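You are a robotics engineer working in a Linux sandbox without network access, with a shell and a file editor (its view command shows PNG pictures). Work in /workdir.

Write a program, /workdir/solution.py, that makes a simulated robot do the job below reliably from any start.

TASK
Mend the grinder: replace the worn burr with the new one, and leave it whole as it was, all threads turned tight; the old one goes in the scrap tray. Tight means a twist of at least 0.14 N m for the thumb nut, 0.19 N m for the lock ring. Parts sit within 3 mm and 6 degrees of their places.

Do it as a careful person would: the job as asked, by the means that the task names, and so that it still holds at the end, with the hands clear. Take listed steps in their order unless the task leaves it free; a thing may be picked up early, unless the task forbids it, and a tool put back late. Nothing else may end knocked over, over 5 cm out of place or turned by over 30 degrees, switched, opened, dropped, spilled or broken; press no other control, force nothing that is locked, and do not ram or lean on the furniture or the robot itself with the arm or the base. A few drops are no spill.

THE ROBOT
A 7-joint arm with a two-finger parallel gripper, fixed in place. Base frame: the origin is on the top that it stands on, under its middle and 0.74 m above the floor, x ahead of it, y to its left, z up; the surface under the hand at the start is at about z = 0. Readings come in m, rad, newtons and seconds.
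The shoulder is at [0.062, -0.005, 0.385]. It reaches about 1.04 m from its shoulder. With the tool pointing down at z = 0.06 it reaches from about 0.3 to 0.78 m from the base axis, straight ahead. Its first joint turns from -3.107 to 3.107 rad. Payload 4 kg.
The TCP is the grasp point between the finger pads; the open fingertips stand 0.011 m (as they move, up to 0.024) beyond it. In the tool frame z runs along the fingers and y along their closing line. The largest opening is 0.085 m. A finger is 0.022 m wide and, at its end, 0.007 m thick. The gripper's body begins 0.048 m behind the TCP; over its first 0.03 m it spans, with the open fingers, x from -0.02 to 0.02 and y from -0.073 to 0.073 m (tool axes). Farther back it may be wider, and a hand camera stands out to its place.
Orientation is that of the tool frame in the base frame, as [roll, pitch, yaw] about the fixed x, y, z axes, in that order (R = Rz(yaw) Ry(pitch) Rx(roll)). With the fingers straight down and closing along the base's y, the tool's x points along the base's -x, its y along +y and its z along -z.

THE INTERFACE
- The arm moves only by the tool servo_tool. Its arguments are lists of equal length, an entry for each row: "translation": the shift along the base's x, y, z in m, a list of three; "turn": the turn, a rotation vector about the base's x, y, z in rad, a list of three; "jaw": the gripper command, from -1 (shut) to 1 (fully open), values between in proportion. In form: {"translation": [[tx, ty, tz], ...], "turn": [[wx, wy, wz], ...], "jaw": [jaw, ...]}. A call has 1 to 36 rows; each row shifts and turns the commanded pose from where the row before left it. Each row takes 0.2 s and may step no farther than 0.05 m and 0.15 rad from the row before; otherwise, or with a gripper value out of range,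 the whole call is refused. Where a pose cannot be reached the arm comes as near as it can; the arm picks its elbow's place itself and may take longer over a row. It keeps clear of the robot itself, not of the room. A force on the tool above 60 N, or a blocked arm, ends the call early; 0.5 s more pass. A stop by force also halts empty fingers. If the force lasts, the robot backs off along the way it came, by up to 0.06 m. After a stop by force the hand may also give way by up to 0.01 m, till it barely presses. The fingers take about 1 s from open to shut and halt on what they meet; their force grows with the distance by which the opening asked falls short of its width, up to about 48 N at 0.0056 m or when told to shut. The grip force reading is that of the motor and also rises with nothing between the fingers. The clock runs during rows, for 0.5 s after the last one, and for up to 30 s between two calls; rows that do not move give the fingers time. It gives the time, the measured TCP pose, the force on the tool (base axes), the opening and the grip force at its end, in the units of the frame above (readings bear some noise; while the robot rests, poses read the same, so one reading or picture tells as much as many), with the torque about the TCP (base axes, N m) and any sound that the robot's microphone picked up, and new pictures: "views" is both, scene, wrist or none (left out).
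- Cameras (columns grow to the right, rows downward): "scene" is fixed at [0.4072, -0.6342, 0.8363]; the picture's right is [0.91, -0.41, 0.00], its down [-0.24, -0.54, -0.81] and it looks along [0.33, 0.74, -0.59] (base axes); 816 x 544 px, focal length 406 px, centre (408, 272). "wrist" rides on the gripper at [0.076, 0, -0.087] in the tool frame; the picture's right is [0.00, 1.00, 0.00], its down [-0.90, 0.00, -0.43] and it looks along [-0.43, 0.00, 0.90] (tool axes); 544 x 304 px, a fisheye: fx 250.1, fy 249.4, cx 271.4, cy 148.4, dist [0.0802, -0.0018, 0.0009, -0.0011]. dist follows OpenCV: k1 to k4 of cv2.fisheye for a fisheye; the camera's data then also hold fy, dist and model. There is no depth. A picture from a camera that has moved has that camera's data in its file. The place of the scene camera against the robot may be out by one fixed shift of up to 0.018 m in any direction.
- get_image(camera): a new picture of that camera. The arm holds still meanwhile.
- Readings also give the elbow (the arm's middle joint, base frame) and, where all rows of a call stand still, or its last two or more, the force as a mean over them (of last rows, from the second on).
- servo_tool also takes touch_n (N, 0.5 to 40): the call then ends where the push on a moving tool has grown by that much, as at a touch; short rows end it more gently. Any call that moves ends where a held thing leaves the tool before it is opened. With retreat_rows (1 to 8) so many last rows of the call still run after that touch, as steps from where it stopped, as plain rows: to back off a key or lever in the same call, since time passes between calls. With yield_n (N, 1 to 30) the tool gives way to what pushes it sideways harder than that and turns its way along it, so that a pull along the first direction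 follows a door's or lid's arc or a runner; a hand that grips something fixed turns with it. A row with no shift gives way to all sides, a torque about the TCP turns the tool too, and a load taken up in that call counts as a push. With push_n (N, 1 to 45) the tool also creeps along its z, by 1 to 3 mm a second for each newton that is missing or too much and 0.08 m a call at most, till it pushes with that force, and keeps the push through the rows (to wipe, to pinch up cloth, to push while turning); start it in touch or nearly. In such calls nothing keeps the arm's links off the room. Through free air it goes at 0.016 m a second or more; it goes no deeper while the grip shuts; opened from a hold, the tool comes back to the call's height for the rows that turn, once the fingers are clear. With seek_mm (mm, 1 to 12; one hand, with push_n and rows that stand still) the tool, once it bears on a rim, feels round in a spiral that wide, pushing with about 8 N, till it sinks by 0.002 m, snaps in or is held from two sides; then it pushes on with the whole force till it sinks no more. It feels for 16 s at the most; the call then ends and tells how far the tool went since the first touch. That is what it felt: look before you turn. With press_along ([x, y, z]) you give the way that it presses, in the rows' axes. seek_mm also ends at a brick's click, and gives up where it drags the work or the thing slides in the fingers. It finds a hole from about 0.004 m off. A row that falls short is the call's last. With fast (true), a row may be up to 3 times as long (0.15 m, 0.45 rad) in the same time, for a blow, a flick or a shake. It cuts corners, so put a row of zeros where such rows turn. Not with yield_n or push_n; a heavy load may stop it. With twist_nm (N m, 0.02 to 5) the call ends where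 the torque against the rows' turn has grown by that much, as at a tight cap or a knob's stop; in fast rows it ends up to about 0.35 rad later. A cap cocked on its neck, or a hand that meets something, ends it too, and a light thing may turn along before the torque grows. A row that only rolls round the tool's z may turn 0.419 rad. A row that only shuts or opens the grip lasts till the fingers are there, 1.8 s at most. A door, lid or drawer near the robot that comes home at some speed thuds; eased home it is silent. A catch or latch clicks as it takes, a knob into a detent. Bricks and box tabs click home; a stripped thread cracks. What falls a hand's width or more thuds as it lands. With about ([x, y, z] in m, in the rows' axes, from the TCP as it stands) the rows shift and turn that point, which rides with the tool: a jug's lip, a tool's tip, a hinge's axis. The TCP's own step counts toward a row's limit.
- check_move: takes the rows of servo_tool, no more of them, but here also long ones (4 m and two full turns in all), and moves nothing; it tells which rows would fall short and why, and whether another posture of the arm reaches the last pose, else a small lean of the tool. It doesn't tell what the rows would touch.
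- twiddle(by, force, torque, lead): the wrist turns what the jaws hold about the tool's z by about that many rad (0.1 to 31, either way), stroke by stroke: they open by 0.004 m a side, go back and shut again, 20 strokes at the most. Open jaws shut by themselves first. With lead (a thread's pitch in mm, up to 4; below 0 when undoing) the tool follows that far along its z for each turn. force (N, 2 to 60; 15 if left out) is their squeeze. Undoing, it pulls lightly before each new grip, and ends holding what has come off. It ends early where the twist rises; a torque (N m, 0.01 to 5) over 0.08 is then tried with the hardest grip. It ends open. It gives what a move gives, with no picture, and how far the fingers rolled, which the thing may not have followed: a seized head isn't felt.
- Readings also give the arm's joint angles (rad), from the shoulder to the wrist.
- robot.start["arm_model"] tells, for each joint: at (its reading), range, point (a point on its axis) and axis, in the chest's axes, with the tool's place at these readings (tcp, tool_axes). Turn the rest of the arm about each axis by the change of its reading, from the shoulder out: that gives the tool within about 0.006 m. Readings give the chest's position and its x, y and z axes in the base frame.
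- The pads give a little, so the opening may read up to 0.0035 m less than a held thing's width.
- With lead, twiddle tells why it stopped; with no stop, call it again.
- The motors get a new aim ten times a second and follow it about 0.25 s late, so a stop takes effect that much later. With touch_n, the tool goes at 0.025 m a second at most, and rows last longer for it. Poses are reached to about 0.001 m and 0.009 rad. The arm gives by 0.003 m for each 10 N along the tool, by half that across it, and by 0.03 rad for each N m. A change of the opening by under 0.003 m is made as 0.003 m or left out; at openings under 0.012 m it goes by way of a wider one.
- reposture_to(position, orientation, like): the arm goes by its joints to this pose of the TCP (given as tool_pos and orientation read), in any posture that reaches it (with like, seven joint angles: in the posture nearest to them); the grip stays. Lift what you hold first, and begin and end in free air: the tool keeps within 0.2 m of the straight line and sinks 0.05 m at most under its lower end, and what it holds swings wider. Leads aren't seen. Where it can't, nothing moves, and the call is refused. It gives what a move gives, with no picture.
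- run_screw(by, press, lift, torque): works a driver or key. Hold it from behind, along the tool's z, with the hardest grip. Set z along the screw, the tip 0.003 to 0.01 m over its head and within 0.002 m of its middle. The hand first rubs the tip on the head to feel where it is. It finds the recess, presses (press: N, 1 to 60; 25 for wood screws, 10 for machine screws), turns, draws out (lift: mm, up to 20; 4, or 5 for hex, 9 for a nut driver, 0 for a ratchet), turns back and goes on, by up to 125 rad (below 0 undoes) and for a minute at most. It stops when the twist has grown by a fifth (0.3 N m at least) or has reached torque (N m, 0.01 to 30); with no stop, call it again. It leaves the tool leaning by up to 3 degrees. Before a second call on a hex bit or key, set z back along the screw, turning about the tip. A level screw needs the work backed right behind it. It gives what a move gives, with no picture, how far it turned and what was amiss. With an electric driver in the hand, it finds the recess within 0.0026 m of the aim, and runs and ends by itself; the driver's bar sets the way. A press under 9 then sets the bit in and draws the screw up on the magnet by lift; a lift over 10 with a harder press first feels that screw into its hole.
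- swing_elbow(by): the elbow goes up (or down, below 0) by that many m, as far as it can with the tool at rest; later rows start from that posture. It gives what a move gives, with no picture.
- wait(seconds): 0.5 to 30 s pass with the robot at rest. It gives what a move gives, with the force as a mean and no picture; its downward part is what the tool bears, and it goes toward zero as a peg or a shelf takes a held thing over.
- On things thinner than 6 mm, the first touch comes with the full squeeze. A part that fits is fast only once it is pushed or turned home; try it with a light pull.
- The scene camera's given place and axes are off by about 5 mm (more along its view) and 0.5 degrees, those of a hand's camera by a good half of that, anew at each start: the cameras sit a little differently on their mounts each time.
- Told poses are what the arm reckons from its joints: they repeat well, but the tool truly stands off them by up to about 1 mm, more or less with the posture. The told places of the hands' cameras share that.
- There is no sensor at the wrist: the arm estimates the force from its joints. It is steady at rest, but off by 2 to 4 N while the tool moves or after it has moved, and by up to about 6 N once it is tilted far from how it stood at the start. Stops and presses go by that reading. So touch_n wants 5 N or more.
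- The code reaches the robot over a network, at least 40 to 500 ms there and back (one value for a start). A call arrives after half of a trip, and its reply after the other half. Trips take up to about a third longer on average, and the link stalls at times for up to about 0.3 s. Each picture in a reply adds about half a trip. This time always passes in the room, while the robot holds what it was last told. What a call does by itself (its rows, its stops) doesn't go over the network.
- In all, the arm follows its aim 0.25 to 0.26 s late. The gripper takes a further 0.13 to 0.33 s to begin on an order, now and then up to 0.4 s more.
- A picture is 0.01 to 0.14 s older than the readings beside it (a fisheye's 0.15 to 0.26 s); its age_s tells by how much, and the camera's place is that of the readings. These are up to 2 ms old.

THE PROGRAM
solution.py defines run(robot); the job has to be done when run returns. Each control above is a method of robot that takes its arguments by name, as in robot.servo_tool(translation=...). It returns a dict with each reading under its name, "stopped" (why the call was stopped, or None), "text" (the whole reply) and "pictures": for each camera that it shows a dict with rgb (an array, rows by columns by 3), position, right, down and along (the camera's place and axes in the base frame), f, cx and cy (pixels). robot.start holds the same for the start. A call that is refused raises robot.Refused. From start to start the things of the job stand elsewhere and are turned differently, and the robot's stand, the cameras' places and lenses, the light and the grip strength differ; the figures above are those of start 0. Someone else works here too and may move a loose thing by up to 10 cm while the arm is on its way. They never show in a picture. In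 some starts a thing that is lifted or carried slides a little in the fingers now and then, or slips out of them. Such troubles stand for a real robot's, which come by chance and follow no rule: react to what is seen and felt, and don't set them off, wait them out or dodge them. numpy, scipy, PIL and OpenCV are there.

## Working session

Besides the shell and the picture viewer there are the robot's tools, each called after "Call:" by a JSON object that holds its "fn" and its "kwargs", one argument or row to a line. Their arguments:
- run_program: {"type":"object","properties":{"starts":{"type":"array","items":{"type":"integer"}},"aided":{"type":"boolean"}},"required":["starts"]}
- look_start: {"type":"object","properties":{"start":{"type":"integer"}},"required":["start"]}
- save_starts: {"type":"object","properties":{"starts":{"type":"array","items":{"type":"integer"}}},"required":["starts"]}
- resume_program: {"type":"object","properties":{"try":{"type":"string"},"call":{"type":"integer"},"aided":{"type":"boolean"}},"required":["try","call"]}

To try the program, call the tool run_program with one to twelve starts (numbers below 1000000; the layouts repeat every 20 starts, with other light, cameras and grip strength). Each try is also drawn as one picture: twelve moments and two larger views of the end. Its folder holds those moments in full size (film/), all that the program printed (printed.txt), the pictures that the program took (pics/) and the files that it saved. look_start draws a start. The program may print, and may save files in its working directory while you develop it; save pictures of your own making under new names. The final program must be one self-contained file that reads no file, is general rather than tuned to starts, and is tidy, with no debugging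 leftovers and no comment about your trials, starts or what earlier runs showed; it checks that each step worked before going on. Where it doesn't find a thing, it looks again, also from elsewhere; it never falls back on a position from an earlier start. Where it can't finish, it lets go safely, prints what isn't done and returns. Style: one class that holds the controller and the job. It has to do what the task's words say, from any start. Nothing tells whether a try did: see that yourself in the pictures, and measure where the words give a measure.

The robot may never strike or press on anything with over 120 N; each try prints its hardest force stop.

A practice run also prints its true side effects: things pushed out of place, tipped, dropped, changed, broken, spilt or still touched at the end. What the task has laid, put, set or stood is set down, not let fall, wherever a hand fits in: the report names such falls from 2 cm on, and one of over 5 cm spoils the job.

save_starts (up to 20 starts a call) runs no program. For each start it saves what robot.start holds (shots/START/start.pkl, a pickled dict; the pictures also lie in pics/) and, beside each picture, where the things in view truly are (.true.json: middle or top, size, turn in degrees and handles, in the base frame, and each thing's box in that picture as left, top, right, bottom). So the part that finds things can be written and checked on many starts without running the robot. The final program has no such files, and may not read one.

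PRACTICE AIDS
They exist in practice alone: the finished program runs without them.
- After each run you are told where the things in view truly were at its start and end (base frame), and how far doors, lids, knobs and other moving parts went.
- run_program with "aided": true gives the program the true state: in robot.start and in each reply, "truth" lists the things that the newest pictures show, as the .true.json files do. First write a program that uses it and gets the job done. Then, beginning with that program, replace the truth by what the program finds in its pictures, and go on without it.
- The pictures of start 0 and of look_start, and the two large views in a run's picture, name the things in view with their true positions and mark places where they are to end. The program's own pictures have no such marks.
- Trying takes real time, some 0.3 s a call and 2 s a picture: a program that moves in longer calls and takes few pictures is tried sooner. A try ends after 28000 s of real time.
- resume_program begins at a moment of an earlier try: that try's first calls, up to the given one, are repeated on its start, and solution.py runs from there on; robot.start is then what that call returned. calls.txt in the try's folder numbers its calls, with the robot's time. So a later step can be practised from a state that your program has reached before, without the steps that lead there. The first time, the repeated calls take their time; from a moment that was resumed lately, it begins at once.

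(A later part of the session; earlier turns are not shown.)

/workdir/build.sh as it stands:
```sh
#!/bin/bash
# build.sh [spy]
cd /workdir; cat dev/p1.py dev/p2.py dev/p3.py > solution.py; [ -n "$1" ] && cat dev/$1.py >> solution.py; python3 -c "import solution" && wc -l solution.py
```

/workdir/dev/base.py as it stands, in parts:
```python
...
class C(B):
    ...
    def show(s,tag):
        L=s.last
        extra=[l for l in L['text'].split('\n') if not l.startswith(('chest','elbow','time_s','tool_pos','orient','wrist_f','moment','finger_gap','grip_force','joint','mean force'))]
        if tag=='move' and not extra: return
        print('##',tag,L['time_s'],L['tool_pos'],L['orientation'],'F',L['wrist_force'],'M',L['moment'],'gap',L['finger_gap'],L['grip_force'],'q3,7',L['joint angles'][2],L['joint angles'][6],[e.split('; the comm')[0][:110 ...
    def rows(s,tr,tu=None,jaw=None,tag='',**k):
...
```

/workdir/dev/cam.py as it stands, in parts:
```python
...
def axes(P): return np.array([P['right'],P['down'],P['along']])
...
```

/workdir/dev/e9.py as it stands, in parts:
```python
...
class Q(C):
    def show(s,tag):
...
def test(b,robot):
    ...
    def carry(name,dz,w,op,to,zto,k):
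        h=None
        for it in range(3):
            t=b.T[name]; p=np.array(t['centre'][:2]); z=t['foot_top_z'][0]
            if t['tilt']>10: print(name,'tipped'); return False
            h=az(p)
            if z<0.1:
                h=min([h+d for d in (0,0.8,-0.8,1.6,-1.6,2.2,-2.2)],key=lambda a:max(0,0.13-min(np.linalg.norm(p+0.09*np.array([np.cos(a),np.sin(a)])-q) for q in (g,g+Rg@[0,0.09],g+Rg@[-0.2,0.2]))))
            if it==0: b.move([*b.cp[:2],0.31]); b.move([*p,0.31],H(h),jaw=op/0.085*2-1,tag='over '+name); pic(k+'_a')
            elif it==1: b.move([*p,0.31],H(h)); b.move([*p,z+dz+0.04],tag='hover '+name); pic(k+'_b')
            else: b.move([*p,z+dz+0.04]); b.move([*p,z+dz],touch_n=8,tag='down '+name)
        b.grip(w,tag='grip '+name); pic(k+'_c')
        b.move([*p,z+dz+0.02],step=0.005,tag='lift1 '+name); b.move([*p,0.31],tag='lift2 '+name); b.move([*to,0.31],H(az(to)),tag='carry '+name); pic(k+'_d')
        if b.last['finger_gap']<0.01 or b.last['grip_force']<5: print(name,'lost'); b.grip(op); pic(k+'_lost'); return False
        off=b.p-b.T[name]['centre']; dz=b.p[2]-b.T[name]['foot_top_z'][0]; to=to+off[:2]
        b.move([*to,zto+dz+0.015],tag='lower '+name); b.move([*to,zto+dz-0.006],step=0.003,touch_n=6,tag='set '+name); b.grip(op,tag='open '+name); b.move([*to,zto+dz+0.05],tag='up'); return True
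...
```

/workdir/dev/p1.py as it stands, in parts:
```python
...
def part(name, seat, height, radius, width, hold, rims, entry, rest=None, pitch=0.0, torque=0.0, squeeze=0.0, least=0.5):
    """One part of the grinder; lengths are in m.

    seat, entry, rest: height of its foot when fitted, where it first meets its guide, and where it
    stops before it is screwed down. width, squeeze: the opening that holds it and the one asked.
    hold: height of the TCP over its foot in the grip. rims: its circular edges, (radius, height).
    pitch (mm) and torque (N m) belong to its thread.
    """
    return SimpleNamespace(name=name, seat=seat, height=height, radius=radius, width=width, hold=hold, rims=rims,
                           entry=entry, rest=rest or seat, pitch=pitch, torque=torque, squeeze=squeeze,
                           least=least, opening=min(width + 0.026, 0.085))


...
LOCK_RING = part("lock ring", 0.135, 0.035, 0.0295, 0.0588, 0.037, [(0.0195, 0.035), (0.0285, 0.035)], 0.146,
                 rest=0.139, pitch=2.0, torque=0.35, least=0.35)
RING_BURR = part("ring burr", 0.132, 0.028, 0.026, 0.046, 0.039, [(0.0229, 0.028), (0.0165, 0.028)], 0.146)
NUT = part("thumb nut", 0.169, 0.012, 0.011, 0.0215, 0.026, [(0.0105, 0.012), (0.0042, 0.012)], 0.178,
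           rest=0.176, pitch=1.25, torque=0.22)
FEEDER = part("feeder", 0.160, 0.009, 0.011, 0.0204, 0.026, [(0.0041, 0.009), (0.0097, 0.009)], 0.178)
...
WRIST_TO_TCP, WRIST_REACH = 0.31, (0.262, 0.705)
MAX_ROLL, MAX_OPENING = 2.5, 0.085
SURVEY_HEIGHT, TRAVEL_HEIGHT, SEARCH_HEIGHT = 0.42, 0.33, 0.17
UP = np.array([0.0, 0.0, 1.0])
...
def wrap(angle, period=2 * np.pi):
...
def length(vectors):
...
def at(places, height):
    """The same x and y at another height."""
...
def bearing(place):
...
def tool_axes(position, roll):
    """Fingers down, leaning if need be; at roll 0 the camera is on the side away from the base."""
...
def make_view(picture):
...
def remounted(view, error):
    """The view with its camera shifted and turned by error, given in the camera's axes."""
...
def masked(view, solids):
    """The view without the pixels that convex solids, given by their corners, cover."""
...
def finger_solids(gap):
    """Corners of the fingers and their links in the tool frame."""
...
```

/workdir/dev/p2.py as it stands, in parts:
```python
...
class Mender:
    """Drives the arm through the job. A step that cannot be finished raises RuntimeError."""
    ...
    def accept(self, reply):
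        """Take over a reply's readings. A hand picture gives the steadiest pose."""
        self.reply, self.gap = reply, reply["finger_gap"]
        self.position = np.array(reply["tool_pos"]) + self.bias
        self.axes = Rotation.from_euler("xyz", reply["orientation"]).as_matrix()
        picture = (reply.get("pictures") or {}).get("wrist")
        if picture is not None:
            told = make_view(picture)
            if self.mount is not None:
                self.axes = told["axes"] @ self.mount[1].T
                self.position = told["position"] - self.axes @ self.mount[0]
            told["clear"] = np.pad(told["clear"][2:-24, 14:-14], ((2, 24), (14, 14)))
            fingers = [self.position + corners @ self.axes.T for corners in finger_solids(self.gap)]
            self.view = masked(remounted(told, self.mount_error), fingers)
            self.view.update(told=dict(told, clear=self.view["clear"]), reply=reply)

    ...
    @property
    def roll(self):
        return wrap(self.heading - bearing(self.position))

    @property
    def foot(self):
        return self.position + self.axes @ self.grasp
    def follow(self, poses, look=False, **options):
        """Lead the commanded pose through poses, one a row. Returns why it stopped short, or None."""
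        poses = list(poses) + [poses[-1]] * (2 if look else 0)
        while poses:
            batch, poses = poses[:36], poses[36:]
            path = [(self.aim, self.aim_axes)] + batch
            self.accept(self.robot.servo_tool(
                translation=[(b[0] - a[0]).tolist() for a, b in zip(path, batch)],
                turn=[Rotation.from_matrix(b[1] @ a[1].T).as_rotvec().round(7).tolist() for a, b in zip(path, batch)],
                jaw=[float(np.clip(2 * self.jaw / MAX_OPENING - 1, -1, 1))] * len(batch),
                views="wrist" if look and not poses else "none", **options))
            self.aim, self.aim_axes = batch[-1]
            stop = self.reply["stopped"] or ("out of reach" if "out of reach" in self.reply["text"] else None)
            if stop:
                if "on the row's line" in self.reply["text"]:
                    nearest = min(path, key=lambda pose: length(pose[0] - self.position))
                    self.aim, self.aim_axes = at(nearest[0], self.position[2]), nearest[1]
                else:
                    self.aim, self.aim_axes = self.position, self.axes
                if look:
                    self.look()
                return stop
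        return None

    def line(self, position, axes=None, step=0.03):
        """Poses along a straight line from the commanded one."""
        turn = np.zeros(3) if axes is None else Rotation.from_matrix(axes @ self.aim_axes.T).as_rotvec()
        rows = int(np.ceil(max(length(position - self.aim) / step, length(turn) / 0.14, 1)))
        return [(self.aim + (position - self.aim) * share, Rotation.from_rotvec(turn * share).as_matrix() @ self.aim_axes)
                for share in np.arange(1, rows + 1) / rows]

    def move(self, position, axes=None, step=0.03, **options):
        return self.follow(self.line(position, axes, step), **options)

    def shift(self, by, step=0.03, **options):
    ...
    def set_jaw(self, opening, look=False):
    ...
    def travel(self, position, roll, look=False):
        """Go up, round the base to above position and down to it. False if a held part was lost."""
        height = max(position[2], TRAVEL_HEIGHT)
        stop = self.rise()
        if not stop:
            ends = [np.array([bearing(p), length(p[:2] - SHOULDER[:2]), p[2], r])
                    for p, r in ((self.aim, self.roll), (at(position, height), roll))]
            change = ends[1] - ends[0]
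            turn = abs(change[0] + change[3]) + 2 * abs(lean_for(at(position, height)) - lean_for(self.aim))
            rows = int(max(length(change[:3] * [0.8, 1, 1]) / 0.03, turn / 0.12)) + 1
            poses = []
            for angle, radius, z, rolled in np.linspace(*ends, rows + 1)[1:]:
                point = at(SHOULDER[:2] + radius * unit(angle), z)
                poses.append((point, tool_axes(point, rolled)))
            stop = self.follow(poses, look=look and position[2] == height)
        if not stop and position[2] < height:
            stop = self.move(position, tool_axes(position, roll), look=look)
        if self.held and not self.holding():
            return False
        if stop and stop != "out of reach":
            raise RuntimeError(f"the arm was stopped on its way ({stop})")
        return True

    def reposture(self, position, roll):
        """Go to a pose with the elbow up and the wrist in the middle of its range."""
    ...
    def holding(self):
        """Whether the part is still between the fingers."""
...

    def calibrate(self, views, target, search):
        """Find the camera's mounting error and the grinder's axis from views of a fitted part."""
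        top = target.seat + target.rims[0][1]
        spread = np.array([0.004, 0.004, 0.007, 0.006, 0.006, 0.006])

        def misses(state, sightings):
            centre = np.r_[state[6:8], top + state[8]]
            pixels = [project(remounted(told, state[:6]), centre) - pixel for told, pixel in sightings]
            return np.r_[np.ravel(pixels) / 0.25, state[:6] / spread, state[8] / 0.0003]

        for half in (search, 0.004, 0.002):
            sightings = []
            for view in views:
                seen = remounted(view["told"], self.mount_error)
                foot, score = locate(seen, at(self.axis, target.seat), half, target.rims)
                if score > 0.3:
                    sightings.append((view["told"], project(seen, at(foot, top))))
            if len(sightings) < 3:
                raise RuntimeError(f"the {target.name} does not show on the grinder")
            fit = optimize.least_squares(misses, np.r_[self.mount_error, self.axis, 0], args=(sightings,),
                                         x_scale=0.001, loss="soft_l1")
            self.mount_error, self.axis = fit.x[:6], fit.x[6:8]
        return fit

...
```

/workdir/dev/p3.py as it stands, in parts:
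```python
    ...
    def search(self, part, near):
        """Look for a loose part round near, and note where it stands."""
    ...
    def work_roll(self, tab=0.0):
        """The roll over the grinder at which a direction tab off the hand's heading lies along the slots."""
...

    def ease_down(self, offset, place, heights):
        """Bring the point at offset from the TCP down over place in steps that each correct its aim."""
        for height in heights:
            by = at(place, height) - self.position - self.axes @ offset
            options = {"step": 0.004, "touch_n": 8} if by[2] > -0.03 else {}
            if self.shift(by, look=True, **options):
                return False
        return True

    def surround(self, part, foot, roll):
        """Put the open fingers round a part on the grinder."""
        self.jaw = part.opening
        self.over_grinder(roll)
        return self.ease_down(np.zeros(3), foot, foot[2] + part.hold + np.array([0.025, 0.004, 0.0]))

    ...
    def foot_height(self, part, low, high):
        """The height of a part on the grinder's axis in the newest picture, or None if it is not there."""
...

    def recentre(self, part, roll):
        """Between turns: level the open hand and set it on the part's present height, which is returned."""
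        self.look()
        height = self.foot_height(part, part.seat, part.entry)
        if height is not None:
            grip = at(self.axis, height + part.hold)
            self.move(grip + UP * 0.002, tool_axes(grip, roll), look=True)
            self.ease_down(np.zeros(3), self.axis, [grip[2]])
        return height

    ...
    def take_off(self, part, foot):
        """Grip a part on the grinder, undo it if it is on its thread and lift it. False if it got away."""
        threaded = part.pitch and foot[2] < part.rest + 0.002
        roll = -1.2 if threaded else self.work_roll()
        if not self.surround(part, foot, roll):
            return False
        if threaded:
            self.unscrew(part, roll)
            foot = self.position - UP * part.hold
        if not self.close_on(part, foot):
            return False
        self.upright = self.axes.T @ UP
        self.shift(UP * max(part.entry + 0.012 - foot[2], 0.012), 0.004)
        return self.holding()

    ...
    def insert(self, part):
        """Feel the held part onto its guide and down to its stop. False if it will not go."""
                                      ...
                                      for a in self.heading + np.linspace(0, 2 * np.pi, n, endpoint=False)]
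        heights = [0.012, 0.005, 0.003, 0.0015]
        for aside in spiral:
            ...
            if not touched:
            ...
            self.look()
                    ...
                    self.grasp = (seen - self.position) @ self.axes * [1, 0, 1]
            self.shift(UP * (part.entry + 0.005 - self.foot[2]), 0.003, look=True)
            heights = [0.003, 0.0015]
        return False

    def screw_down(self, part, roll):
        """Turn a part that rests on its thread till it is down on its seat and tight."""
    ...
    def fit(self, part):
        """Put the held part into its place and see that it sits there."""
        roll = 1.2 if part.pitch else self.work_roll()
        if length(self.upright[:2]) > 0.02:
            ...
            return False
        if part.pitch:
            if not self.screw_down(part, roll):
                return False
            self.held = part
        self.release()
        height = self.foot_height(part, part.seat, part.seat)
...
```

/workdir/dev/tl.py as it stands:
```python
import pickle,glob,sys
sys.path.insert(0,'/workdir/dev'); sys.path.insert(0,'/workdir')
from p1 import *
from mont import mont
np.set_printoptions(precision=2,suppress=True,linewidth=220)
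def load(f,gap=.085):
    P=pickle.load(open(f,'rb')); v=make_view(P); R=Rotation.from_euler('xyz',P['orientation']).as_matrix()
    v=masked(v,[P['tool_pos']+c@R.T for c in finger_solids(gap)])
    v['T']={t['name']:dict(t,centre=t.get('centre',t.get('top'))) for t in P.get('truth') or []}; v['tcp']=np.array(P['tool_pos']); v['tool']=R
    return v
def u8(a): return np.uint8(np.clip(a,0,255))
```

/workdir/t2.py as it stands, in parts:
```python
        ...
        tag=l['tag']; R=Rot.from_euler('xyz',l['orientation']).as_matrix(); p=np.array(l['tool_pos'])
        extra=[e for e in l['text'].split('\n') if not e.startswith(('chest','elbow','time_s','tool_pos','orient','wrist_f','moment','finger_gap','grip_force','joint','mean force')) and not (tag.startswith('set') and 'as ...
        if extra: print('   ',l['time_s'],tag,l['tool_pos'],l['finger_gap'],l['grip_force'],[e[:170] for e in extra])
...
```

```bash
cd /workdir && cat >> dev/tl.py <<'E'
def log(run): return pickle.load(open(f'/workdir/runs/{run}/log.pkl','rb'))
def calls(L):
    """calls with the state that followed them and the latest truth"""
    out=[]; T={}; st=None
    for i,e in enumerate(L):
        if e['kind']=='call':
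            now={t['name']:dict(t,centre=t.get('centre',t.get('top'))) for t in e.get('truth') or []}
            T=dict(T,**now); e['T']=T; e['now']=now; e['st']=st; e['rets']=[]; out.append(e)
        else:
            st=e['state']; out[-1]['rets'].append(e)
    return out
def view(e,err=None):
    P=dict(e['pic'],rgb=cv2.imdecode(np.frombuffer(e['pic']['rgb'],np.uint8),1)); v=make_view(P); st=e['st'] or {}
    R=Rotation.from_euler('xyz',e['orientation']).as_matrix(); p=np.array(e['tool_pos'])
    if st.get('mount') is not None: R=v['axes']@st['mount'][1].T; p=v['position']-R@st['mount'][0]
    v['clear']=np.pad(v['clear'][2:-24,14:-14],((2,24),(14,14)))
    w=masked(remounted(v,st.get('mount_error',np.zeros(6)) if err is None else err),[p+c@R.T for c in finger_solids(e['finger_gap'])])
    return dict(w,tcp=p,tool=R,rgb=P['rgb'],told=dict(v,clear=w['clear']))
TN={'lid':'hopper lid','hopper':'bean hopper','feeder':'bean feeder'}
E
cat > show.py <<'E'
from dev.tl import *
C=calls(log(sys.argv[1])); a=int(sys.argv[2]); b=int(sys.argv[3]); names=sys.argv[4:]
np.set_printoptions(precision=1)
for e in C[a:b]:
    extra=[l for l in e['text'].split('\n') if l and not l.startswith(('chest','elbow','time_s','tool_pos','orient','wrist_f','moment','finger_gap','grip_force','joint','mean force','pic','wrist:'))]
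    ex=' | '.join(extra).replace('the force on the tool changed by as much as was asked','TOUCH').split('; the comm')[0][:170]
    tr=' '.join('%s %s f%.0f t%s y%s'%(n[:4],np.array(e['T'][n]['centre'][:2])*1000,e['T'][n]['foot_top_z'][0]*1000,e['T'][n]['tilt'],e['T'][n]['yaw']) for n in names if n in e['now'])
    rt=[(r['name'],np.array(r['ret'])*1000 if isinstance(r['ret'],(float,np.ndarray)) else r['ret']) for r in e['rets'] if r['name'] not in('follow','look','calibrate')]
    print(e['n'],int(e['time_s']),'>'.join(e['stack'][-3:]),np.array(e['tool_pos'])*1000,'F',np.array(e['wrist_force']),'Mz',e['moment'][2],'g%.1f/%.0f'%(e['finger_gap']*1000,e['grip_force']),'q3 %.2f q7 %.2f'%(e['joint angles'][2],e['joint angles'][6]),tr,ex,' '.join(f'{a}={b}' for a,b in rt))
E
python3 show.py 011_start0 1 70 'lock ring'
```

```text
1 9 survey>find_grinder>reposture [380.1 100.1 420.2] F [ 0.  -0.4 -0.5] Mz 0.04 g85.3/0 q3 0.08 q7 0.01 lock [390. 120.] f135 t0 y0.0  
2 10 survey>find_grinder>look [380.1 100.1 420.3] F [ 0.1 -0.4 -0.5] Mz 0.04 g85.3/0 q3 0.08 q7 0.01 lock [390. 120.] f135 t0 y0.0  find_grinder=[391.1 121.3]
3 11 _run_code>survey>views_round [391.  121.4 419.6] F [-0.3 -0.5 -1. ] Mz 0.08 g85.3/0 q3 0.06 q7 0.01 lock [390. 120.] f135 t0 y0.0  
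4 14 _run_code>survey>views_round [391.1 121.1 290.1] F [ 0.5  0.9 -0.2] Mz 0.11 g85.3/0 q3 -0.03 q7 -0.01 lock [390. 120.] f135 t0 y0.0  
5 18 _run_code>survey>views_round [390.6 121.3 289.9] F [ 0.3  0.2 -0.6] Mz -0.03 g85.3/0 q3 -0.44 q7 1.93 lock [390. 120.] f135 t0 y0.0  
6 21 _run_code>survey>views_round [390.6 121.3 420.6] F [-0.4  0.  -1.4] Mz -0.16 g85.3/0 q3 -0.46 q7 2.02 lock [390. 120.] f135 t0 y0.0  
7 24 _run_code>survey>views_round [390.8 121.5 420.2] F [-0.9 -0.9  0.8] Mz -0.03 g85.3/0 q3 -0.26 q7 -0.04 lock [390. 120.] f135 t0 y0.0  
8 29 _run_code>survey>views_round [391.1 121.5 420.2] F [-0.9 -0.1 -0.5] Mz -0.07 g85.3/0 q3 -0.09 q7 -2.10 lock [390. 120.] f135 t0 y0.0  
9 31 _run_code>survey>views_round [390.7 121.  289.9] F [-0.7  0.8  0.4] Mz 0.05 g85.3/0 q3 -0.08 q7 -2.11 lock [390. 120.] f135 t0 y0.0  survey=None
10 33 search>travel>rise [391.4 121.1 329.8] F [-1.   0.2  0. ] Mz -0.03 g85.3/0 q3 -0.08 q7 -2.10 lock [390. 120.] f135 t0 y0.0  
11 37 _run_code>search>travel [381.7 -56.8 330.1] F [-0.9  0.2 -0.7] Mz -0.01 g85.3/0 q3 -0.08 q7 -0.00 lock [390. 120.] f135 t0 y0.0  
12 40 _run_code>search>travel [381.6 -56.5 169.5] F [ 0.1 -0.1  0.1] Mz 0.09 g85.3/0 q3 -0.07 q7 -0.07 lock [390. 120.] f135 t0 y0.0  spot=[380.3 -58.6   0. ] search=[380.3 -58.6   0. ]
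13 42 over_grinder>travel>rise [380.9 -56.3 330.2] F [ 0.1 -0.1 -0.4] Mz -0.09 g44.0/0 q3 -0.10 q7 -0.01 lock [390. 120.] f135 t0 y0.0  
14 46 surround>over_grinder>travel [389.5 120.1 330.4] F [-1.2  0.4  0.5] Mz -0.07 g44.0/0 q3 -0.30 q7 -0.36 lock [390. 120.] f135 t0 y0.0  
15 47 surround>ease_down>shift [389.9 118.6 279.8] F [-0.7  0.9  0.3] Mz 0.08 g44.0/0 q3 -0.29 q7 -0.39 lock [390. 120.] f135 t0 y0.0  
16 50 surround>ease_down>shift [389.9 120.  259.5] F [0.4 0.7 0.9] Mz 0.07 g44.0/0 q3 -0.28 q7 -0.41 lock [390. 120.] f135 t0 y0.0  
17 52 surround>ease_down>shift [390.6 119.4 254.3] F [-1.1  1.2 -0.4] Mz 0.13 g44.0/0 q3 -0.28 q7 -0.41 lock [390. 120.] f135 t0 y0.0  
18 54 take_off>close_on>set_jaw [390.6 119.4 254.4] F [-1.2  1.3 -0.3] Mz 0.12 g18.0/48 q3 -0.28 q7 -0.41 lock [390. 120.] f135 t0 y0.0  close_on=True
19 56 remove>take_off>shift [390.7 118.8 272.9] F [ 0.6 -0.1 -0.1] Mz -0.11 g18.0/48 q3 -0.28 q7 -0.39 lock [390. 120.] f135 t0 y0.0  take_off=True
20 57 park>travel>rise [390.5 119.5 330.4] F [-1.4  0.9 -1.3] Mz -0.06 g18.0/48 q3 -0.29 q7 -0.35 lock [390. 120.] f135 t0 y0.0  
21 61 deliver>park>travel [489.2 -32.7 330.1] F [-0.6  1.2 -0.3] Mz -0.05 g18.0/48 q3 -0.18 q7 -0.06 lock [390. 120.] f135 t0 y0.0  
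22 62 remove>deliver>park [489.2 -32.6 330.1] F [-0.6  1.2 -0.1] Mz -0.06 g18.0/47 q3 -0.18 q7 -0.06 lock [390. 120.] f135 t0 y0.0  
23 65 park>set_down>shift [492.1 -32.4  57.9] F [-0.5  0.3 -1. ] Mz 0.0 g18.0/47 q3 -0.07 q7 -0.13 lock [390. 120.] f135 t0 y0.0  
24 68 set_down>lower>shift [491.2 -32.3  38.3] F [-0.4 -0.1  1.7] Mz 0.11 g18.0/48 q3 -0.07 q7 -0.14 lock [390. 120.] f135 t0 y0.0 stopped in row 12: TOUCH 
25 70 set_down>release>set_jaw [491.3 -32.3  38.3] F [ 0.  -0.2  1.2] Mz 0.1 g44.4/0 q3 -0.07 q7 -0.14 lock [390. 120.] f135 t0 y0.0  
26 71 set_down>release>shift [492.1 -32.8  68.6] F [-0.6  0.2 -0.2] Mz -0.17 g44.4/0 q3 -0.08 q7 -0.13 lock [390. 120.] f135 t0 y0.0  set_down=True park=True
27 74 over_grinder>travel>rise [491.  -32.1 330.5] F [-0.7  1.   0. ] Mz 0.1 g83.2/0 q3 -0.15 q7 -0.05 lock [390. 120.] f135 t0 y0.0  
28 78 surround>over_grinder>travel [389.3 119.9 330.6] F [0.5 1.1 0.5] Mz -0.08 g83.2/0 q3 -0.28 q7 -0.35 lock [390. 120.] f135 t0 y0.0  
29 79 surround>ease_down>shift [389.3 119.5 242.6] F [0.1 0.8 1.1] Mz 0.0 g83.2/0 q3 -0.25 q7 -0.41 lock [390. 120.] f135 t0 y0.0  
30 82 surround>ease_down>shift [390.6 119.7 221.5] F [-0.6  0.7 -0.5] Mz 0.13 g83.2/0 q3 -0.24 q7 -0.43 lock [390. 120.] f135 t0 y0.0  
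31 83 surround>ease_down>shift [390.2 119.7 217.6] F [ 0.7 -0.2  1.4] Mz 0.11 g83.2/0 q3 -0.24 q7 -0.43 lock [390. 120.] f135 t0 y0.0  
32 86 take_off>close_on>set_jaw [390.3 119.7 217.9] F [ 0.6 -0.4  1.9] Mz 0.1 g57.6/30 q3 -0.24 q7 -0.43 lock [390. 120.] f135 t0 y0.0  close_on=True
33 88 remove>take_off>shift [390.4 119.1 237.6] F [-1.2  0.7 -1.6] Mz -0.16 g57.6/30 q3 -0.25 q7 -0.41 lock [390. 120.] f135 t0 y0.0  take_off=True
34 90 park>travel>rise [390.  119.9 330.2] F [-0.7  0.3 -1. ] Mz -0.05 g57.6/30 q3 -0.27 q7 -0.35 lock [390. 120.] f135 t0 y0.0  
35 93 deliver>park>travel [576.9  99.8 329.5] F [-0.4  0.4  0.1] Mz -0.01 g57.6/30 q3 -0.26 q7 -0.11 lock [390. 120.] f135 t0 y0.0  
36 94 remove>deliver>park [576.8  99.8 329.7] F [-0.3  0.3  0.1] Mz -0.02 g57.6/31 q3 -0.26 q7 -0.11 lock [390. 120.] f135 t0 y0.0  
37 96 park>set_down>shift [581.2 100.2  75.5] F [1.  0.  0.4] Mz 0.08 g57.6/30 q3 -0.17 q7 -0.17 lock [390. 120.] f135 t0 y0.0  
38 100 set_down>lower>shift [581.1 100.2  55.7] F [-1.6 -1.   0.4] Mz 0.0 g57.6/30 q3 -0.16 q7 -0.17 lock [390. 120.] f135 t0 y0.0 stopped in row 13: TOUCH 
39 101 set_down>release>set_jaw [581.1 100.2  55.6] F [-1.5 -1.   0. ] Mz 0.0 g83.6/0 q3 -0.16 q7 -0.17 lock [390. 120.] f135 t0 y0.0  
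40 103 set_down>release>shift [581.2  99.9  85.8] F [-0.5  0.1 -0.6] Mz -0.13 g83.6/0 q3 -0.17 q7 -0.17 lock [390. 120.] f135 t0 y0.0  set_down=True park=True
41 106 over_grinder>travel>rise [580.8  99.9 330.1] F [-0.6  0.  -0.7] Mz -0.13 g83.6/0 q3 -0.22 q7 -0.10 lock [390. 120.] f135 t0 y0.0  
42 109 surround>over_grinder>travel [390.8 119.3 329.7] F [ 0.6 -0.3 -0.2] Mz -0.01 g83.6/0 q3 -0.05 q7 -1.21 lock [390. 120.] f135 t0 y0.0  
43 112 surround>ease_down>shift [388.3 120.1 196.7] F [ 0.2  0.9 -1.1] Mz -0.05 g83.6/0 q3 -0.04 q7 -1.23 lock [390. 120.] f135 t0 y0.0  
44 115 surround>ease_down>shift [390.4 119.4 176.9] F [-0.5  1.   0. ] Mz 0.03 g83.6/0 q3 -0.03 q7 -1.22 lock [390. 120.] f135 t0 y0.0  
45 117 surround>ease_down>shift [389.5 119.6 171.7] F [-0.2  0.3  0.4] Mz 0.0 g83.6/0 q3 -0.03 q7 -1.23 lock [390. 120.] f135 t0 y0.0  
46 179 take_off>unscrew>twiddle [390.5 120.6 181.9] F [0.1 0.  0. ] Mz -0.15 g59.2/46 q3 -1.21 q7 2.83 lock [390. 120.] f145 t0 y110.0 fingers rolled: -14.486 | strokes: 5 | stopped: it has come off its thread and is still held 
47 180 take_off>close_on>set_jaw [390.4 120.6 181.8] F [0.  0.  0.1] Mz -0.15 g59.2/47 q3 -1.21 q7 2.83 lock [390. 120.] f145 t0 y110.0  close_on=True
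48 182 remove>take_off>shift [390.1 120.2 195.3] F [ 0.1  1.3 -1.5] Mz -0.13 g59.2/46 q3 -1.25 q7 2.85 lock [390. 120.] f158 t0 y110.0  take_off=True
49 184 park>travel>rise [390.4 120.6 330.5] F [ 0.  -0.5 -1. ] Mz -0.2 g59.2/47 q3 -1.71 q7 2.90 lock [390. 120.] f293 t0 y110.0  
50 186 deliver>park>travel [425.2 148.2 329.9] F [-1.6  0.6  0.6] Mz 0.0 g59.2/46 q3 -2.13 q7 3.06 lock [425. 147.] f293 t0 y139.0 out of reach, approached as far as the arm can: row 5 (row 5: joint 6, 7 at its end (1 is at the shoulder); short by 0.009 m and 0.105 rad) 
51 187 park>travel>look [425.4 148.  330.2] F [-1.5  0.8  0.6] Mz 0.02 g59.2/48 q3 -2.13 q7 3.06 lock [425. 147.] f293 t0 y139.0  
52 188 deliver>park>travel [425.4 148.  330.1] F [-1.5  0.9  0.7] Mz 0.01 g59.2/46 q3 -2.13 q7 3.06 lock [425. 147.] f293 t0 y139.0 out of reach, approached as far as the arm can: row 1 (row 1: joint 6, 7 at its end (1 is at the shoulder); short by 0.016 m and 0.105 rad) 
53 189 park>travel>look [425.4 148.  330.1] F [-1.5  0.8  0.7] Mz 0.01 g59.2/47 q3 -2.13 q7 3.06 lock [425. 147.] f293 t0 y139.0  
54 191 remove>deliver>park [425.3 148.1 329.9] F [-0.3 -0.7 -0.9] Mz 0.0 g59.2/47 q3 -2.14 q7 3.06 lock [425. 148.] f293 t1 y139.0  
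55 192 park>set_down>shift [427.9 144.3 321.7] F [ 0.6 -0.6  0.2] Mz 0.01 g59.2/47 q3 -2.14 q7 3.06 lock [428. 144.] f284 t0 y139.0 out of reach, approached as far as the arm can: row 1 (row 1: joint 6, 7 at its end (1 is at the shoulder); short by 0.021 m and 0.0 rad) 
56 200 set_down>lower>shift [428.2 143.8 249.6] F [ 0.1  0.4 -0.5] Mz -0.02 g59.2/47 q3 -2.01 q7 3.06 lock [428. 143.] f212 t0 y139.0  
57 206 set_down>lower>shift [427.9 144.  197.2] F [-1.5 -0.5  0.7] Mz 0.0 g59.2/47 q3 -1.90 q7 3.07 lock [428. 144.] f160 t0 y139.0 stopped in row 29: TOUCH 
58 208 set_down>lower>shift [428.  144.  197.2] F [-1.8  0.   0.7] Mz -0.02 g59.2/47 q3 -1.89 q7 3.07 lock [428. 144.] f160 t0 y139.0 stopped in row 3: TOUCH 
59 209 set_down>lower>shift [428.  144.  197.2] F [-0.1  0.4  2.4] Mz -0.05 g59.2/46 q3 -1.89 q7 3.07 lock [428. 144.] f160 t0 y139.0 stopped in row 3: TOUCH 
60 211 park>travel>rise [425.6 144.5 329.7] F [-0.1 -0.4 -0.3] Mz -0.09 g59.2/47 q3 -2.13 q7 3.06 lock [426. 144.] f292 t1 y138.0  
61 212 withdraw>park>travel [425.6 144.4 329.2] F [-0.1 -0.3 -0.3] Mz -0.08 g59.2/47 q3 -2.13 q7 3.06 lock [426. 144.] f292 t1 y138.0 out of reach, approached as far as the arm can: row 1 (row 1: joint 6, 7 at its end (1 is at the shoulder); short by 0.017 m and 0.105 rad) 
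62 214 park>travel>look [425.6 144.4 329.3] F [ 0.  -0.4 -0.3] Mz -0.08 g59.2/46 q3 -2.13 q7 3.06 lock [426. 144.] f292 t1 y138.0  
63 215 _run_code>withdraw>park [425.7 144.4 329.3] F [-0.1 -0.3 -0.3] Mz -0.09 g59.2/46 q3 -2.13 q7 3.06 lock [426. 144.] f292 t1 y138.0  
64 216 park>set_down>shift [428.9 141.  321.8] F [-0.8  0.  -0.5] Mz 0.05 g59.2/47 q3 -2.13 q7 3.06 lock [429. 141.] f285 t0 y138.0 out of reach, approached as far as the arm can: row 1 (row 1: joint 6, 7 at its end (1 is at the shoulder); short by 0.021 m and 0.0 rad) 
65 224 set_down>lower>shift [429.3 141.  249. ] F [0.8 0.4 0.5] Mz 0.07 g59.2/46 q3 -2.00 q7 3.06 lock [430. 141.] f212 t0 y138.0  
66 230 set_down>lower>shift [429.1 141.  196.9] F [-1.   0.5  1. ] Mz -0.07 g59.2/47 q3 -1.89 q7 3.06 lock [429. 140.] f160 t0 y138.0 stopped in row 29: TOUCH 
67 232 set_down>lower>shift [429.1 141.  196.9] F [-0.3  0.8  0.6] Mz -0.08 g59.2/47 q3 -1.89 q7 3.06 lock [429. 140.] f160 t0 y138.0 stopped in row 3: TOUCH 
68 233 set_down>lower>shift [429.1 141.1 196.9] F [-0.8  1.   1.9] Mz -0.11 g59.2/46 q3 -1.89 q7 3.06 lock [429. 141.] f160 t0 y138.0 stopped in row 3: TOUCH 
69 235 _run_code>withdraw>rise [427.3 141.7 329.4] F [ 0.6  1.  -0.2] Mz -0.12 g59.2/47 q3 -2.13 q7 3.06 lock [427. 141.] f292 t1 y138.0  
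```

```bash
cd /workdir
cat > dev/x1.py <<'E'

def run(robot):
    m = Mender(robot); np.set_printoptions(precision=2, suppress=True, linewidth=200)
    M = np.c_[[0,1,0],[-.9026,0,-.4305],[-.4305,0,.9026]]; m.mount = np.array([.07635,0,-.0862]), M
    g = np.array([.45,-.02]) if robot.start['tool_pos'][1]>0 else np.array([.58,-.1]); out=[]
    def err(): return (m.position+m.axes@[0,0,.035])[:2]-g
    def e(): return '%5.2f,%5.2f'%tuple(err()*1000)
    for roll,gain,dz in ((0,1,0),(-.5,.6,0),(1.2,1,-.002),(.3,.6,-.002)):
        m.reposture(at(g,.33),roll); m.move(at(g,.23),look=True); s=[e()]
        for k in range(6): m.shift(at(-gain*err(),dz),.001,look=True); s.append(e())
        s.append('|')
        for k in range(4): m.shift(UP*-.002,.001,look=True,touch_n=6); s.append(e())
        print(roll,gain,dz,' '.join(s))
    for rate in (.14,.24):
        s=[]
        m.reposture(at(g,.33),0); m.move(at(g,.2),tool_axes(at(g,.2),1.2))
        for k in range(4):
            for d in (-1,-1,1,1):
                n=int(round(1.2/rate)); m.follow([(m.aim,Rotation.from_rotvec(UP*d*1.2*(i+1)/n).as_matrix()@m.aim_axes) for i in range(n)])
                s.append(e()+'(%.2f)'%m.reply['joint angles'][2])
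        print(rate,' '.join(s))
    m.accept(robot.swing_elbow(by=.3)); print(e(),m.reply['joint angles'],m.reply['text'][-200:])
E
./build.sh x1
```

```text
973 solution.py
```

Call:
{"fn": "run_program", "kwargs": {
  "starts": [0,2],
  "aided": true
}}

```text
start 0: the program ran to its end; ended at 189 s after 85 calls; force stops 0; side effects: none; picture: runs/012_start0/film.png
truly, at the start (base frame, m): new burr middle [0.38, -0.059, 0.013], turned 11.0 degrees; lock ring middle [0.39, 0.12, 0.153], turned 0.0 degrees; bean hopper middle [0.39, 0.12, 0.192], turned 0.0 degrees; hopper lid middle [0.39, 0.12, 0.23], turned 0.0 degrees; scrap tray top [0.679, 0.204, 0.004], turned -6.0 degrees
truly, at the end (base frame, m): new burr middle [0.38, -0.059, 0.013], turned 11.0 degrees; lock ring middle [0.39, 0.12, 0.153], turned 0.0 degrees; bean hopper middle [0.39, 0.12, 0.192], turned 0.0 degrees; hopper lid middle [0.39, 0.12, 0.23], turned 0.0 degrees; scrap tray middle [0.679, 0.204, 0.013], turned -6.0 degrees
0 1 0 -0.61, 0.08 -0.56, 0.08  0.35,-0.48  1.04, 0.20 -0.59,-0.19 -0.13, 0.78  0.24,-0.78 |  0.43,-0.80 -0.05,-0.59 -0.07,-0.57  0.34,-0.79
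-0.5 0.6 0 -1.10,-0.05  0.00,-0.17  0.03,-0.17  0.03,-0.18  0.47, 0.75  0.05,-0.05  0.04,-0.05 |  0.12,-0.26  0.04,-0.26  0.30,-0.34  0.32,-0.04
1.2 1 -0.002 -0.80,-0.01  0.58,-0.72  0.06, 0.49 -0.25,-0.28  0.25, 0.49 -0.32,-0.74  0.25, 0.19 |  0.15, 0.21  0.16, 0.12  0.36,-0.02  0.24,-0.14
0.3 0.6 -0.002 -0.47, 0.09 -0.16, 0.26 -0.05, 0.16 -0.14, 0.08  0.05, 0.08  0.13, 0.25  0.21, 0.01 |  0.35,-0.10  0.35,-0.15 -0.06, 0.04  0.05, 0.03
0.14  0.09, 1.01(0.39) -0.39, 0.09(0.70)  0.39,-0.35(0.40) -0.08,-0.33(0.07)  0.19, 0.41(0.38)  0.09,-0.36(0.70)  0.07,-0.48(0.40)  0.01, 0.01(0.09)  0.38, 0.44(0.38)  0.31,-0.20(0.69)  0.46, 0.47(0.39)  0.29,-0.22(0.08) -0.16,-0.21(0.40) -0.21,-0.17(0.71)  0.00,-0.06(0.39)  0.21, 0.21(0.08)
0.24 -0.03, 0.21(0.37)  0.15, 0.71(0.73)  0.32,-0.48(0.28) -0.06, 0.07(-0.05) -0.51, 0.97(0.29)  0.41,-0.41(0.58) -0.26, 0.10(0.29)  0.31, 0.61(-0.04)  0.33, 0.86(0.29) -0.31,-0.16(0.58) -0.08, 0.56(0.29) -0.22,-0.29(-0.04) -0.32,-0.32(0.29) -0.15,-0.09(0.59)  0.31,-0.11(0.29)  0.01,-0.09(-0.04)
-0.09, 0.11 [-0.216, 0.726, -0.044, 1.494, 0.04, 0.922, 1.168] .922, 1.168]
elbow: [0.331, -0.065, 0.7001]
out of reach, approached as far as the arm can: row 1
chest position: [0.0, -0.0001, 0.3848]
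chest axes: [[1.0, 0.0, 0.0], [0.0, 1.0, 0.0], [0.0, 0.0, 1.0]]

start 2: the program ran to its end; ended at 159 s after 85 calls; force stops 0; side effects: none; picture: runs/012_start2/film.png
truly, at the start (base frame, m): new burr middle [0.46, 0.164, 0.013], turned -57.0 degrees; lock ring middle [0.44, 0.27, 0.153], turned 0.0 degrees; bean hopper middle [0.44, 0.27, 0.192], turned 0.0 degrees; hopper lid middle [0.44, 0.27, 0.23], turned 0.0 degrees; scrap tray top [0.604, 0.43, 0.004], turned 28.0 degrees; leaflet middle [0.12, 0.496, 0.133], turned -9.0 degrees
truly, at the end (base frame, m): new burr middle [0.46, 0.164, 0.013], turned -57.0 degrees; scrap tray top [0.604, 0.43, 0.004], turned 28.0 degrees
0 1 0 -1.10, 0.11 -0.02,-0.09 -0.01,-0.09 -0.01,-0.09 -0.01,-0.09 -0.01,-0.09 -0.01,-0.09 |  0.04,-0.09  0.22, 0.03  0.14,-0.21  0.34,-0.06
-0.5 0.6 0 -0.85,-0.24 -0.81,-0.24  0.38,-0.30  0.40,-0.30 -0.09, 0.12 -0.26,-0.04 -0.26,-0.04 | -0.15, 0.00 -0.19, 0.03 -0.16,-0.01 -0.06, 0.10
1.2 1 -0.002 -0.46,-0.04 -0.16,-0.05  0.19, 0.06  0.03, 0.05  0.11, 0.14  0.24,-0.02  0.24, 0.09 | -0.32, 0.09 -0.07, 0.19 -0.05, 0.28 -0.07, 0.26
0.3 0.6 -0.002 -0.42, 0.22 -0.22, 0.21 -0.53, 0.34 -0.42,-0.55  0.45,-0.56 -0.25, 0.44 -0.21, 0.41 | -0.32, 0.52 -0.16, 0.26 -0.15, 0.11  0.07, 0.12
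0.14  0.50, 0.58(-0.01)  0.46, 0.53(0.32)  0.13,-0.35(-0.01)  0.68, 0.02(-0.34)  0.30,-0.24(-0.01)  0.09, 0.21(0.33)  0.52,-0.09(-0.00) -0.18,-0.39(-0.34)  0.24,-0.17(-0.01) -0.27,-0.02(0.33)  0.59,-0.53(0.00)  0.38,-0.07(-0.34)  0.30, 0.67(-0.00)  0.05, 0.12(0.34)  0.61, 0.13(-0.00) -0.12, 0.11(-0.33)
0.24  0.41, 0.15(-0.00) -0.24, 0.23(0.34)  0.47, 0.24(0.00)  0.66,-0.06(-0.34)  0.58, 0.32(0.00) -0.43, 0.54(0.34)  0.70, 0.14(0.01)  0.65, 0.38(-0.36)  0.41, 0.33(-0.02) -0.00, 0.17(0.32)  0.43,-0.05(-0.02)  0.59,-0.19(-0.35)  0.20, 0.43(-0.01)  0.12, 0.01(0.33)  0.50, 0.11(-0.01)  0.07,-0.45(-0.34)
-0.19,-0.02 [-0.124, 0.489, -0.099, 1.988, 0.08, 0.667, 1.121] 0.667, 1.121]
elbow: [0.2552, -0.0301, 0.7568]
out of reach, approached as far as the arm can: row 1
chest position: [0.0, -0.0, 0.3848]
chest axes: [[1.0, 0.0, 0.0], [0.0, 1.0, 0.0], [0.0, 0.0, 1.0]]
```

```bash
cd /workdir && cat > ed.py <<'E'
import re
def rep(f,a,b,n=1):
    s=open('/workdir/dev/'+f+'.py').read(); assert s.count(a)>=1,('missing',a[:60]); assert n==0 or s.count(a)==n,('count',s.count(a),a[:60]); open('/workdir/dev/'+f+'.py','w').write(s.replace(a,b))
def fn(f,name,new):
    """replace a whole function or method"""
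    s=open('/workdir/dev/'+f+'.py').read(); m=re.search(r'^( *)def '+name+r'\(.*\n((\1 .*)?\n)*',s,re.M); assert m,name
    body=m.group(0); tail=body[len(body.rstrip('\n')):]
    open('/workdir/dev/'+f+'.py','w').write(s[:m.start()]+(new.strip('\n')+tail if new.strip() else '')+s[m.end():])
E
python3 - <<'E'
from ed import *
fn('p2','roll','''
    def roll(self):
        wrist = self.reply["joint angles"][6]
        return wrist + wrap(self.heading - bearing(self.position) - wrist)
''')
fn('p2','line','''
    def line(self, position, axes=None, step=0.03):
        """Poses along a straight line from the commanded one."""
        shift = position - self.aim
        turn = np.zeros(3) if axes is None else Rotation.from_matrix(axes @ self.aim_axes.T).as_rotvec()
        only_rolls = not shift.any() and length(np.cross(turn, self.aim_axes[:, 2])) < 1e-6
        rows = int(np.ceil(max(length(shift) / step, length(turn) / (0.24 if only_rolls else 0.14), 1)))
        return [(self.aim + shift * share, Rotation.from_rotvec(turn * share).as_matrix() @ self.aim_axes)
                for share in np.arange(1, rows + 1) / rows]
''')
rep('p2','''        if stop and stop != "out of reach":
''','''        if stop:
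''')
fn('p3','ease_down','''
    def ease_down(self, offset, place, heights):
        """Bring the point at offset from the TCP down over place in steps that each correct its aim."""
        stop = self.move(at(place, heights[0]) - self.aim_axes @ offset, step=0.02)
        for height in heights[1:]:
            if not stop:
                miss = at(place, height) - self.position - self.axes @ offset
                miss[:2] *= 0.5 if height < heights[1] else 0.0
                stop = self.shift(miss, max(0.001, -miss[2] / 5), look=True, touch_n=8)
        return not stop
''')
rep('p3','np.array([0.025, 0.004, 0.0])','np.array([0.025, 0.003, 0.0])')
fn('p3','twiddle','')
fn('p3','recentre','''
    def stroke(self, part, height, way, **options):
        """Take a fresh grip on a threaded part and turn it up (way 1) or down (way -1).

        height is where its foot is expected. Returns where it was seen and why the turn stopped.
        """
        self.set_jaw(part.width + 0.011)
        grip = at(self.axis, height + part.hold)
        self.move(grip, tool_axes(grip, self.roll))
        self.move(self.aim, tool_axes(grip, -way * STROKE / 2), look=True)
        seen = self.foot_height(part, height - 0.002, height + 0.002)
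        self.set_jaw(part.squeeze)
        self.held = part
        if not self.holding():
            return None, None
        grip = grip + UP * way * part.pitch * STROKE / (2 * np.pi)
        return seen, self.move(grip, tool_axes(grip, way * STROKE / 2), **options)
''')
fn('p3','unscrew','''
    def unscrew(self, part, height):
        """Turn a part up its thread till a light pull lifts it. Returns the height of its foot then."""
        advance = part.pitch * STROKE / (2 * np.pi)
        for _ in range(int(2 * (part.rest - part.seat) / advance) + 3):
            seen, _ = self.stroke(part, height, 1)
            height = min((height + (seen or height)) / 2 + advance, part.rest + 0.0005)
            if not self.holding():
                break
            if height > part.rest - 0.001:
                if not self.shift(UP * 0.005, 0.001, touch_n=6):
                    return height + 0.005
                self.move(at(self.aim, height + part.hold))
        raise RuntimeError(f"the {part.name} did not come off its thread")
''')
rep('p3','''        roll = -1.2 if threaded else self.work_roll()
        if not self.surround(part, foot, roll):
            return False
        if threaded:
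            self.unscrew(part, roll)
            foot = self.position - UP * part.hold
''','''        if not self.surround(part, foot, -STROKE / 2 if threaded else self.work_roll()):
            return False
        if threaded:
            foot = at(self.axis, self.unscrew(part, foot[2]))
''')
fn('p3','screw_down','''
    def screw_down(self, part):
        """Turn the held part, which rests on its thread, till it is down on its seat and tight."""
        advance = part.pitch * STROKE / (2 * np.pi)
        middle, axes = self.aim + self.aim_axes @ self.grasp, self.aim_axes
        turns = [Rotation.from_rotvec(-UP * STROKE * share).as_matrix() @ axes for share in np.arange(1, 25) / 24]
        self.follow([(middle - UP * advance * (1 + k / 24) - turn @ self.grasp, turn) for k, turn in enumerate(turns)])
        height, stalls = part.rest - advance, 0
        for _ in range(int(2 * (part.rest - part.seat) / advance) + 6):
            seen, stop = self.stroke(part, height, -1, twist_nm=part.torque)
            if not self.holding():
                return False
            height = max((height + (seen or height)) / 2 - advance * (0.5 - self.roll / STROKE), part.seat)
            stalls += height < part.seat + 0.0007 and (bool(stop) or 0.5)
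            if stalls >= 3:
                return True
        return False
''')
rep('p3','''        if part.pitch:
            if not self.screw_down(part, roll):
                return False
            self.held = part
''','''        if part.pitch and not self.screw_down(part):
            return False
''')
rep('p3','roll = 1.2 if part.pitch','roll = STROKE / 2 if part.pitch')
rep('p3','heights = [0.012, 0.005, 0.003, 0.0015]','heights = [0.014, 0.009, 0.007, 0.005, 0.003, 0.0015]')
rep('p3','''            self.shift(UP * (part.entry + 0.005 - self.foot[2]), 0.003, look=True)
            heights = [0.003, 0.0015]
''','''            self.shift(UP * (part.entry + 0.009 - self.foot[2]), 0.003, look=True)
            heights = heights[-5:]
''')
rep('p1','pitch=2.0, torque=0.35,','pitch=0.002, torque=0.35, squeeze=0.0555,')
rep('p1','pitch=1.25','pitch=0.00125')
rep('p1','pitch (mm) and torque','pitch and torque')
rep('p1','MAX_ROLL, MAX_OPENING = 2.5, 0.085','MAX_ROLL, STROKE, MAX_OPENING = 2.5, 2.4, 0.085')
E
./build.sh spy
```

```text
996 solution.py
```

Call:
{"fn": "run_program", "kwargs": {
  "starts": [0,2],
  "aided": true
}}

```text
start 0: the program ran to its end; ended at 783 s after 332 calls; force stops 0; side effects: none; picture: runs/013_start0/film.png
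truly, at the start (base frame, m): new burr middle [0.38, -0.059, 0.013], turned 11.0 degrees; lock ring middle [0.39, 0.12, 0.153], turned 0.0 degrees; bean hopper middle [0.39, 0.12, 0.192], turned 0.0 degrees; hopper lid middle [0.39, 0.12, 0.23], turned 0.0 degrees; scrap tray top [0.679, 0.204, 0.004], turned -6.0 degrees
truly, at the end (base frame, m): new burr middle [0.39, 0.12, 0.147], turned 32.0 degrees; bean feeder middle [0.479, 0.368, 0.005], turned 38.0 degrees; thumb nut middle [0.598, -0.012, 0.006], turned -52.0 degrees; ring burr middle [0.366, 0.363, 0.014], turned 47.0 degrees; lock ring middle [0.558, 0.292, 0.018], turned 48.0 degrees; bean hopper middle [0.58, 0.099, 0.03], turned 7.0 degrees; hopper lid middle [0.491, -0.033, 0.014], turned -8.0 degrees; worn burr middle [0.678, 0.204, 0.017], turned 16.0 degrees; scrap tray top [0.679, 0.204, 0.004], turned -6.0 degrees; scrap tray middle [0.679, 0.204, 0.013], turned -6.0 degrees; purge grain carton middle [0.79, 0.55, 0.06], turned 3.0 degrees
Stopped: the new burr could not be put in its place. Not done: fit the new burr, fit the feeder, fit the thumb nut, fit the ring burr, fit the lock ring, fit the hopper, fit the lid.

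start 2: the program ran to its end; ended at 703 s after 338 calls; force stops 0; side effects: none; picture: runs/013_start2/film.png
truly, at the start (base frame, m): new burr middle [0.46, 0.164, 0.013], turned -57.0 degrees; lock ring middle [0.44, 0.27, 0.153], turned 0.0 degrees; bean hopper middle [0.44, 0.27, 0.192], turned 0.0 degrees; hopper lid middle [0.44, 0.27, 0.23], turned 0.0 degrees; scrap tray top [0.604, 0.43, 0.004], turned 28.0 degrees; leaflet middle [0.12, 0.496, 0.133], turned -9.0 degrees
truly, at the end (base frame, m): new burr middle [0.44, 0.27, 0.147], turned -80.0 degrees; bean feeder middle [0.44, 0.27, 0.165], turned 0.0 degrees; thumb nut middle [0.487, 0.057, 0.006], turned -62.0 degrees; ring burr middle [0.379, 0.09, 0.014], turned 16.0 degrees; lock ring middle [0.626, 0.269, 0.018], turned 25.0 degrees; bean hopper middle [0.252, 0.27, 0.03], turned 46.0 degrees; hopper lid middle [0.571, 0.137, 0.014], turned 15.0 degrees; worn burr middle [0.604, 0.434, 0.017], turned 39.0 degrees; scrap tray top [0.604, 0.43, 0.004], turned 28.0 degrees
Stopped: the feeder could not be put in its place. Not done: fit the feeder, fit the thumb nut, fit the ring burr, fit the lock ring, fit the hopper, fit the lid.
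```

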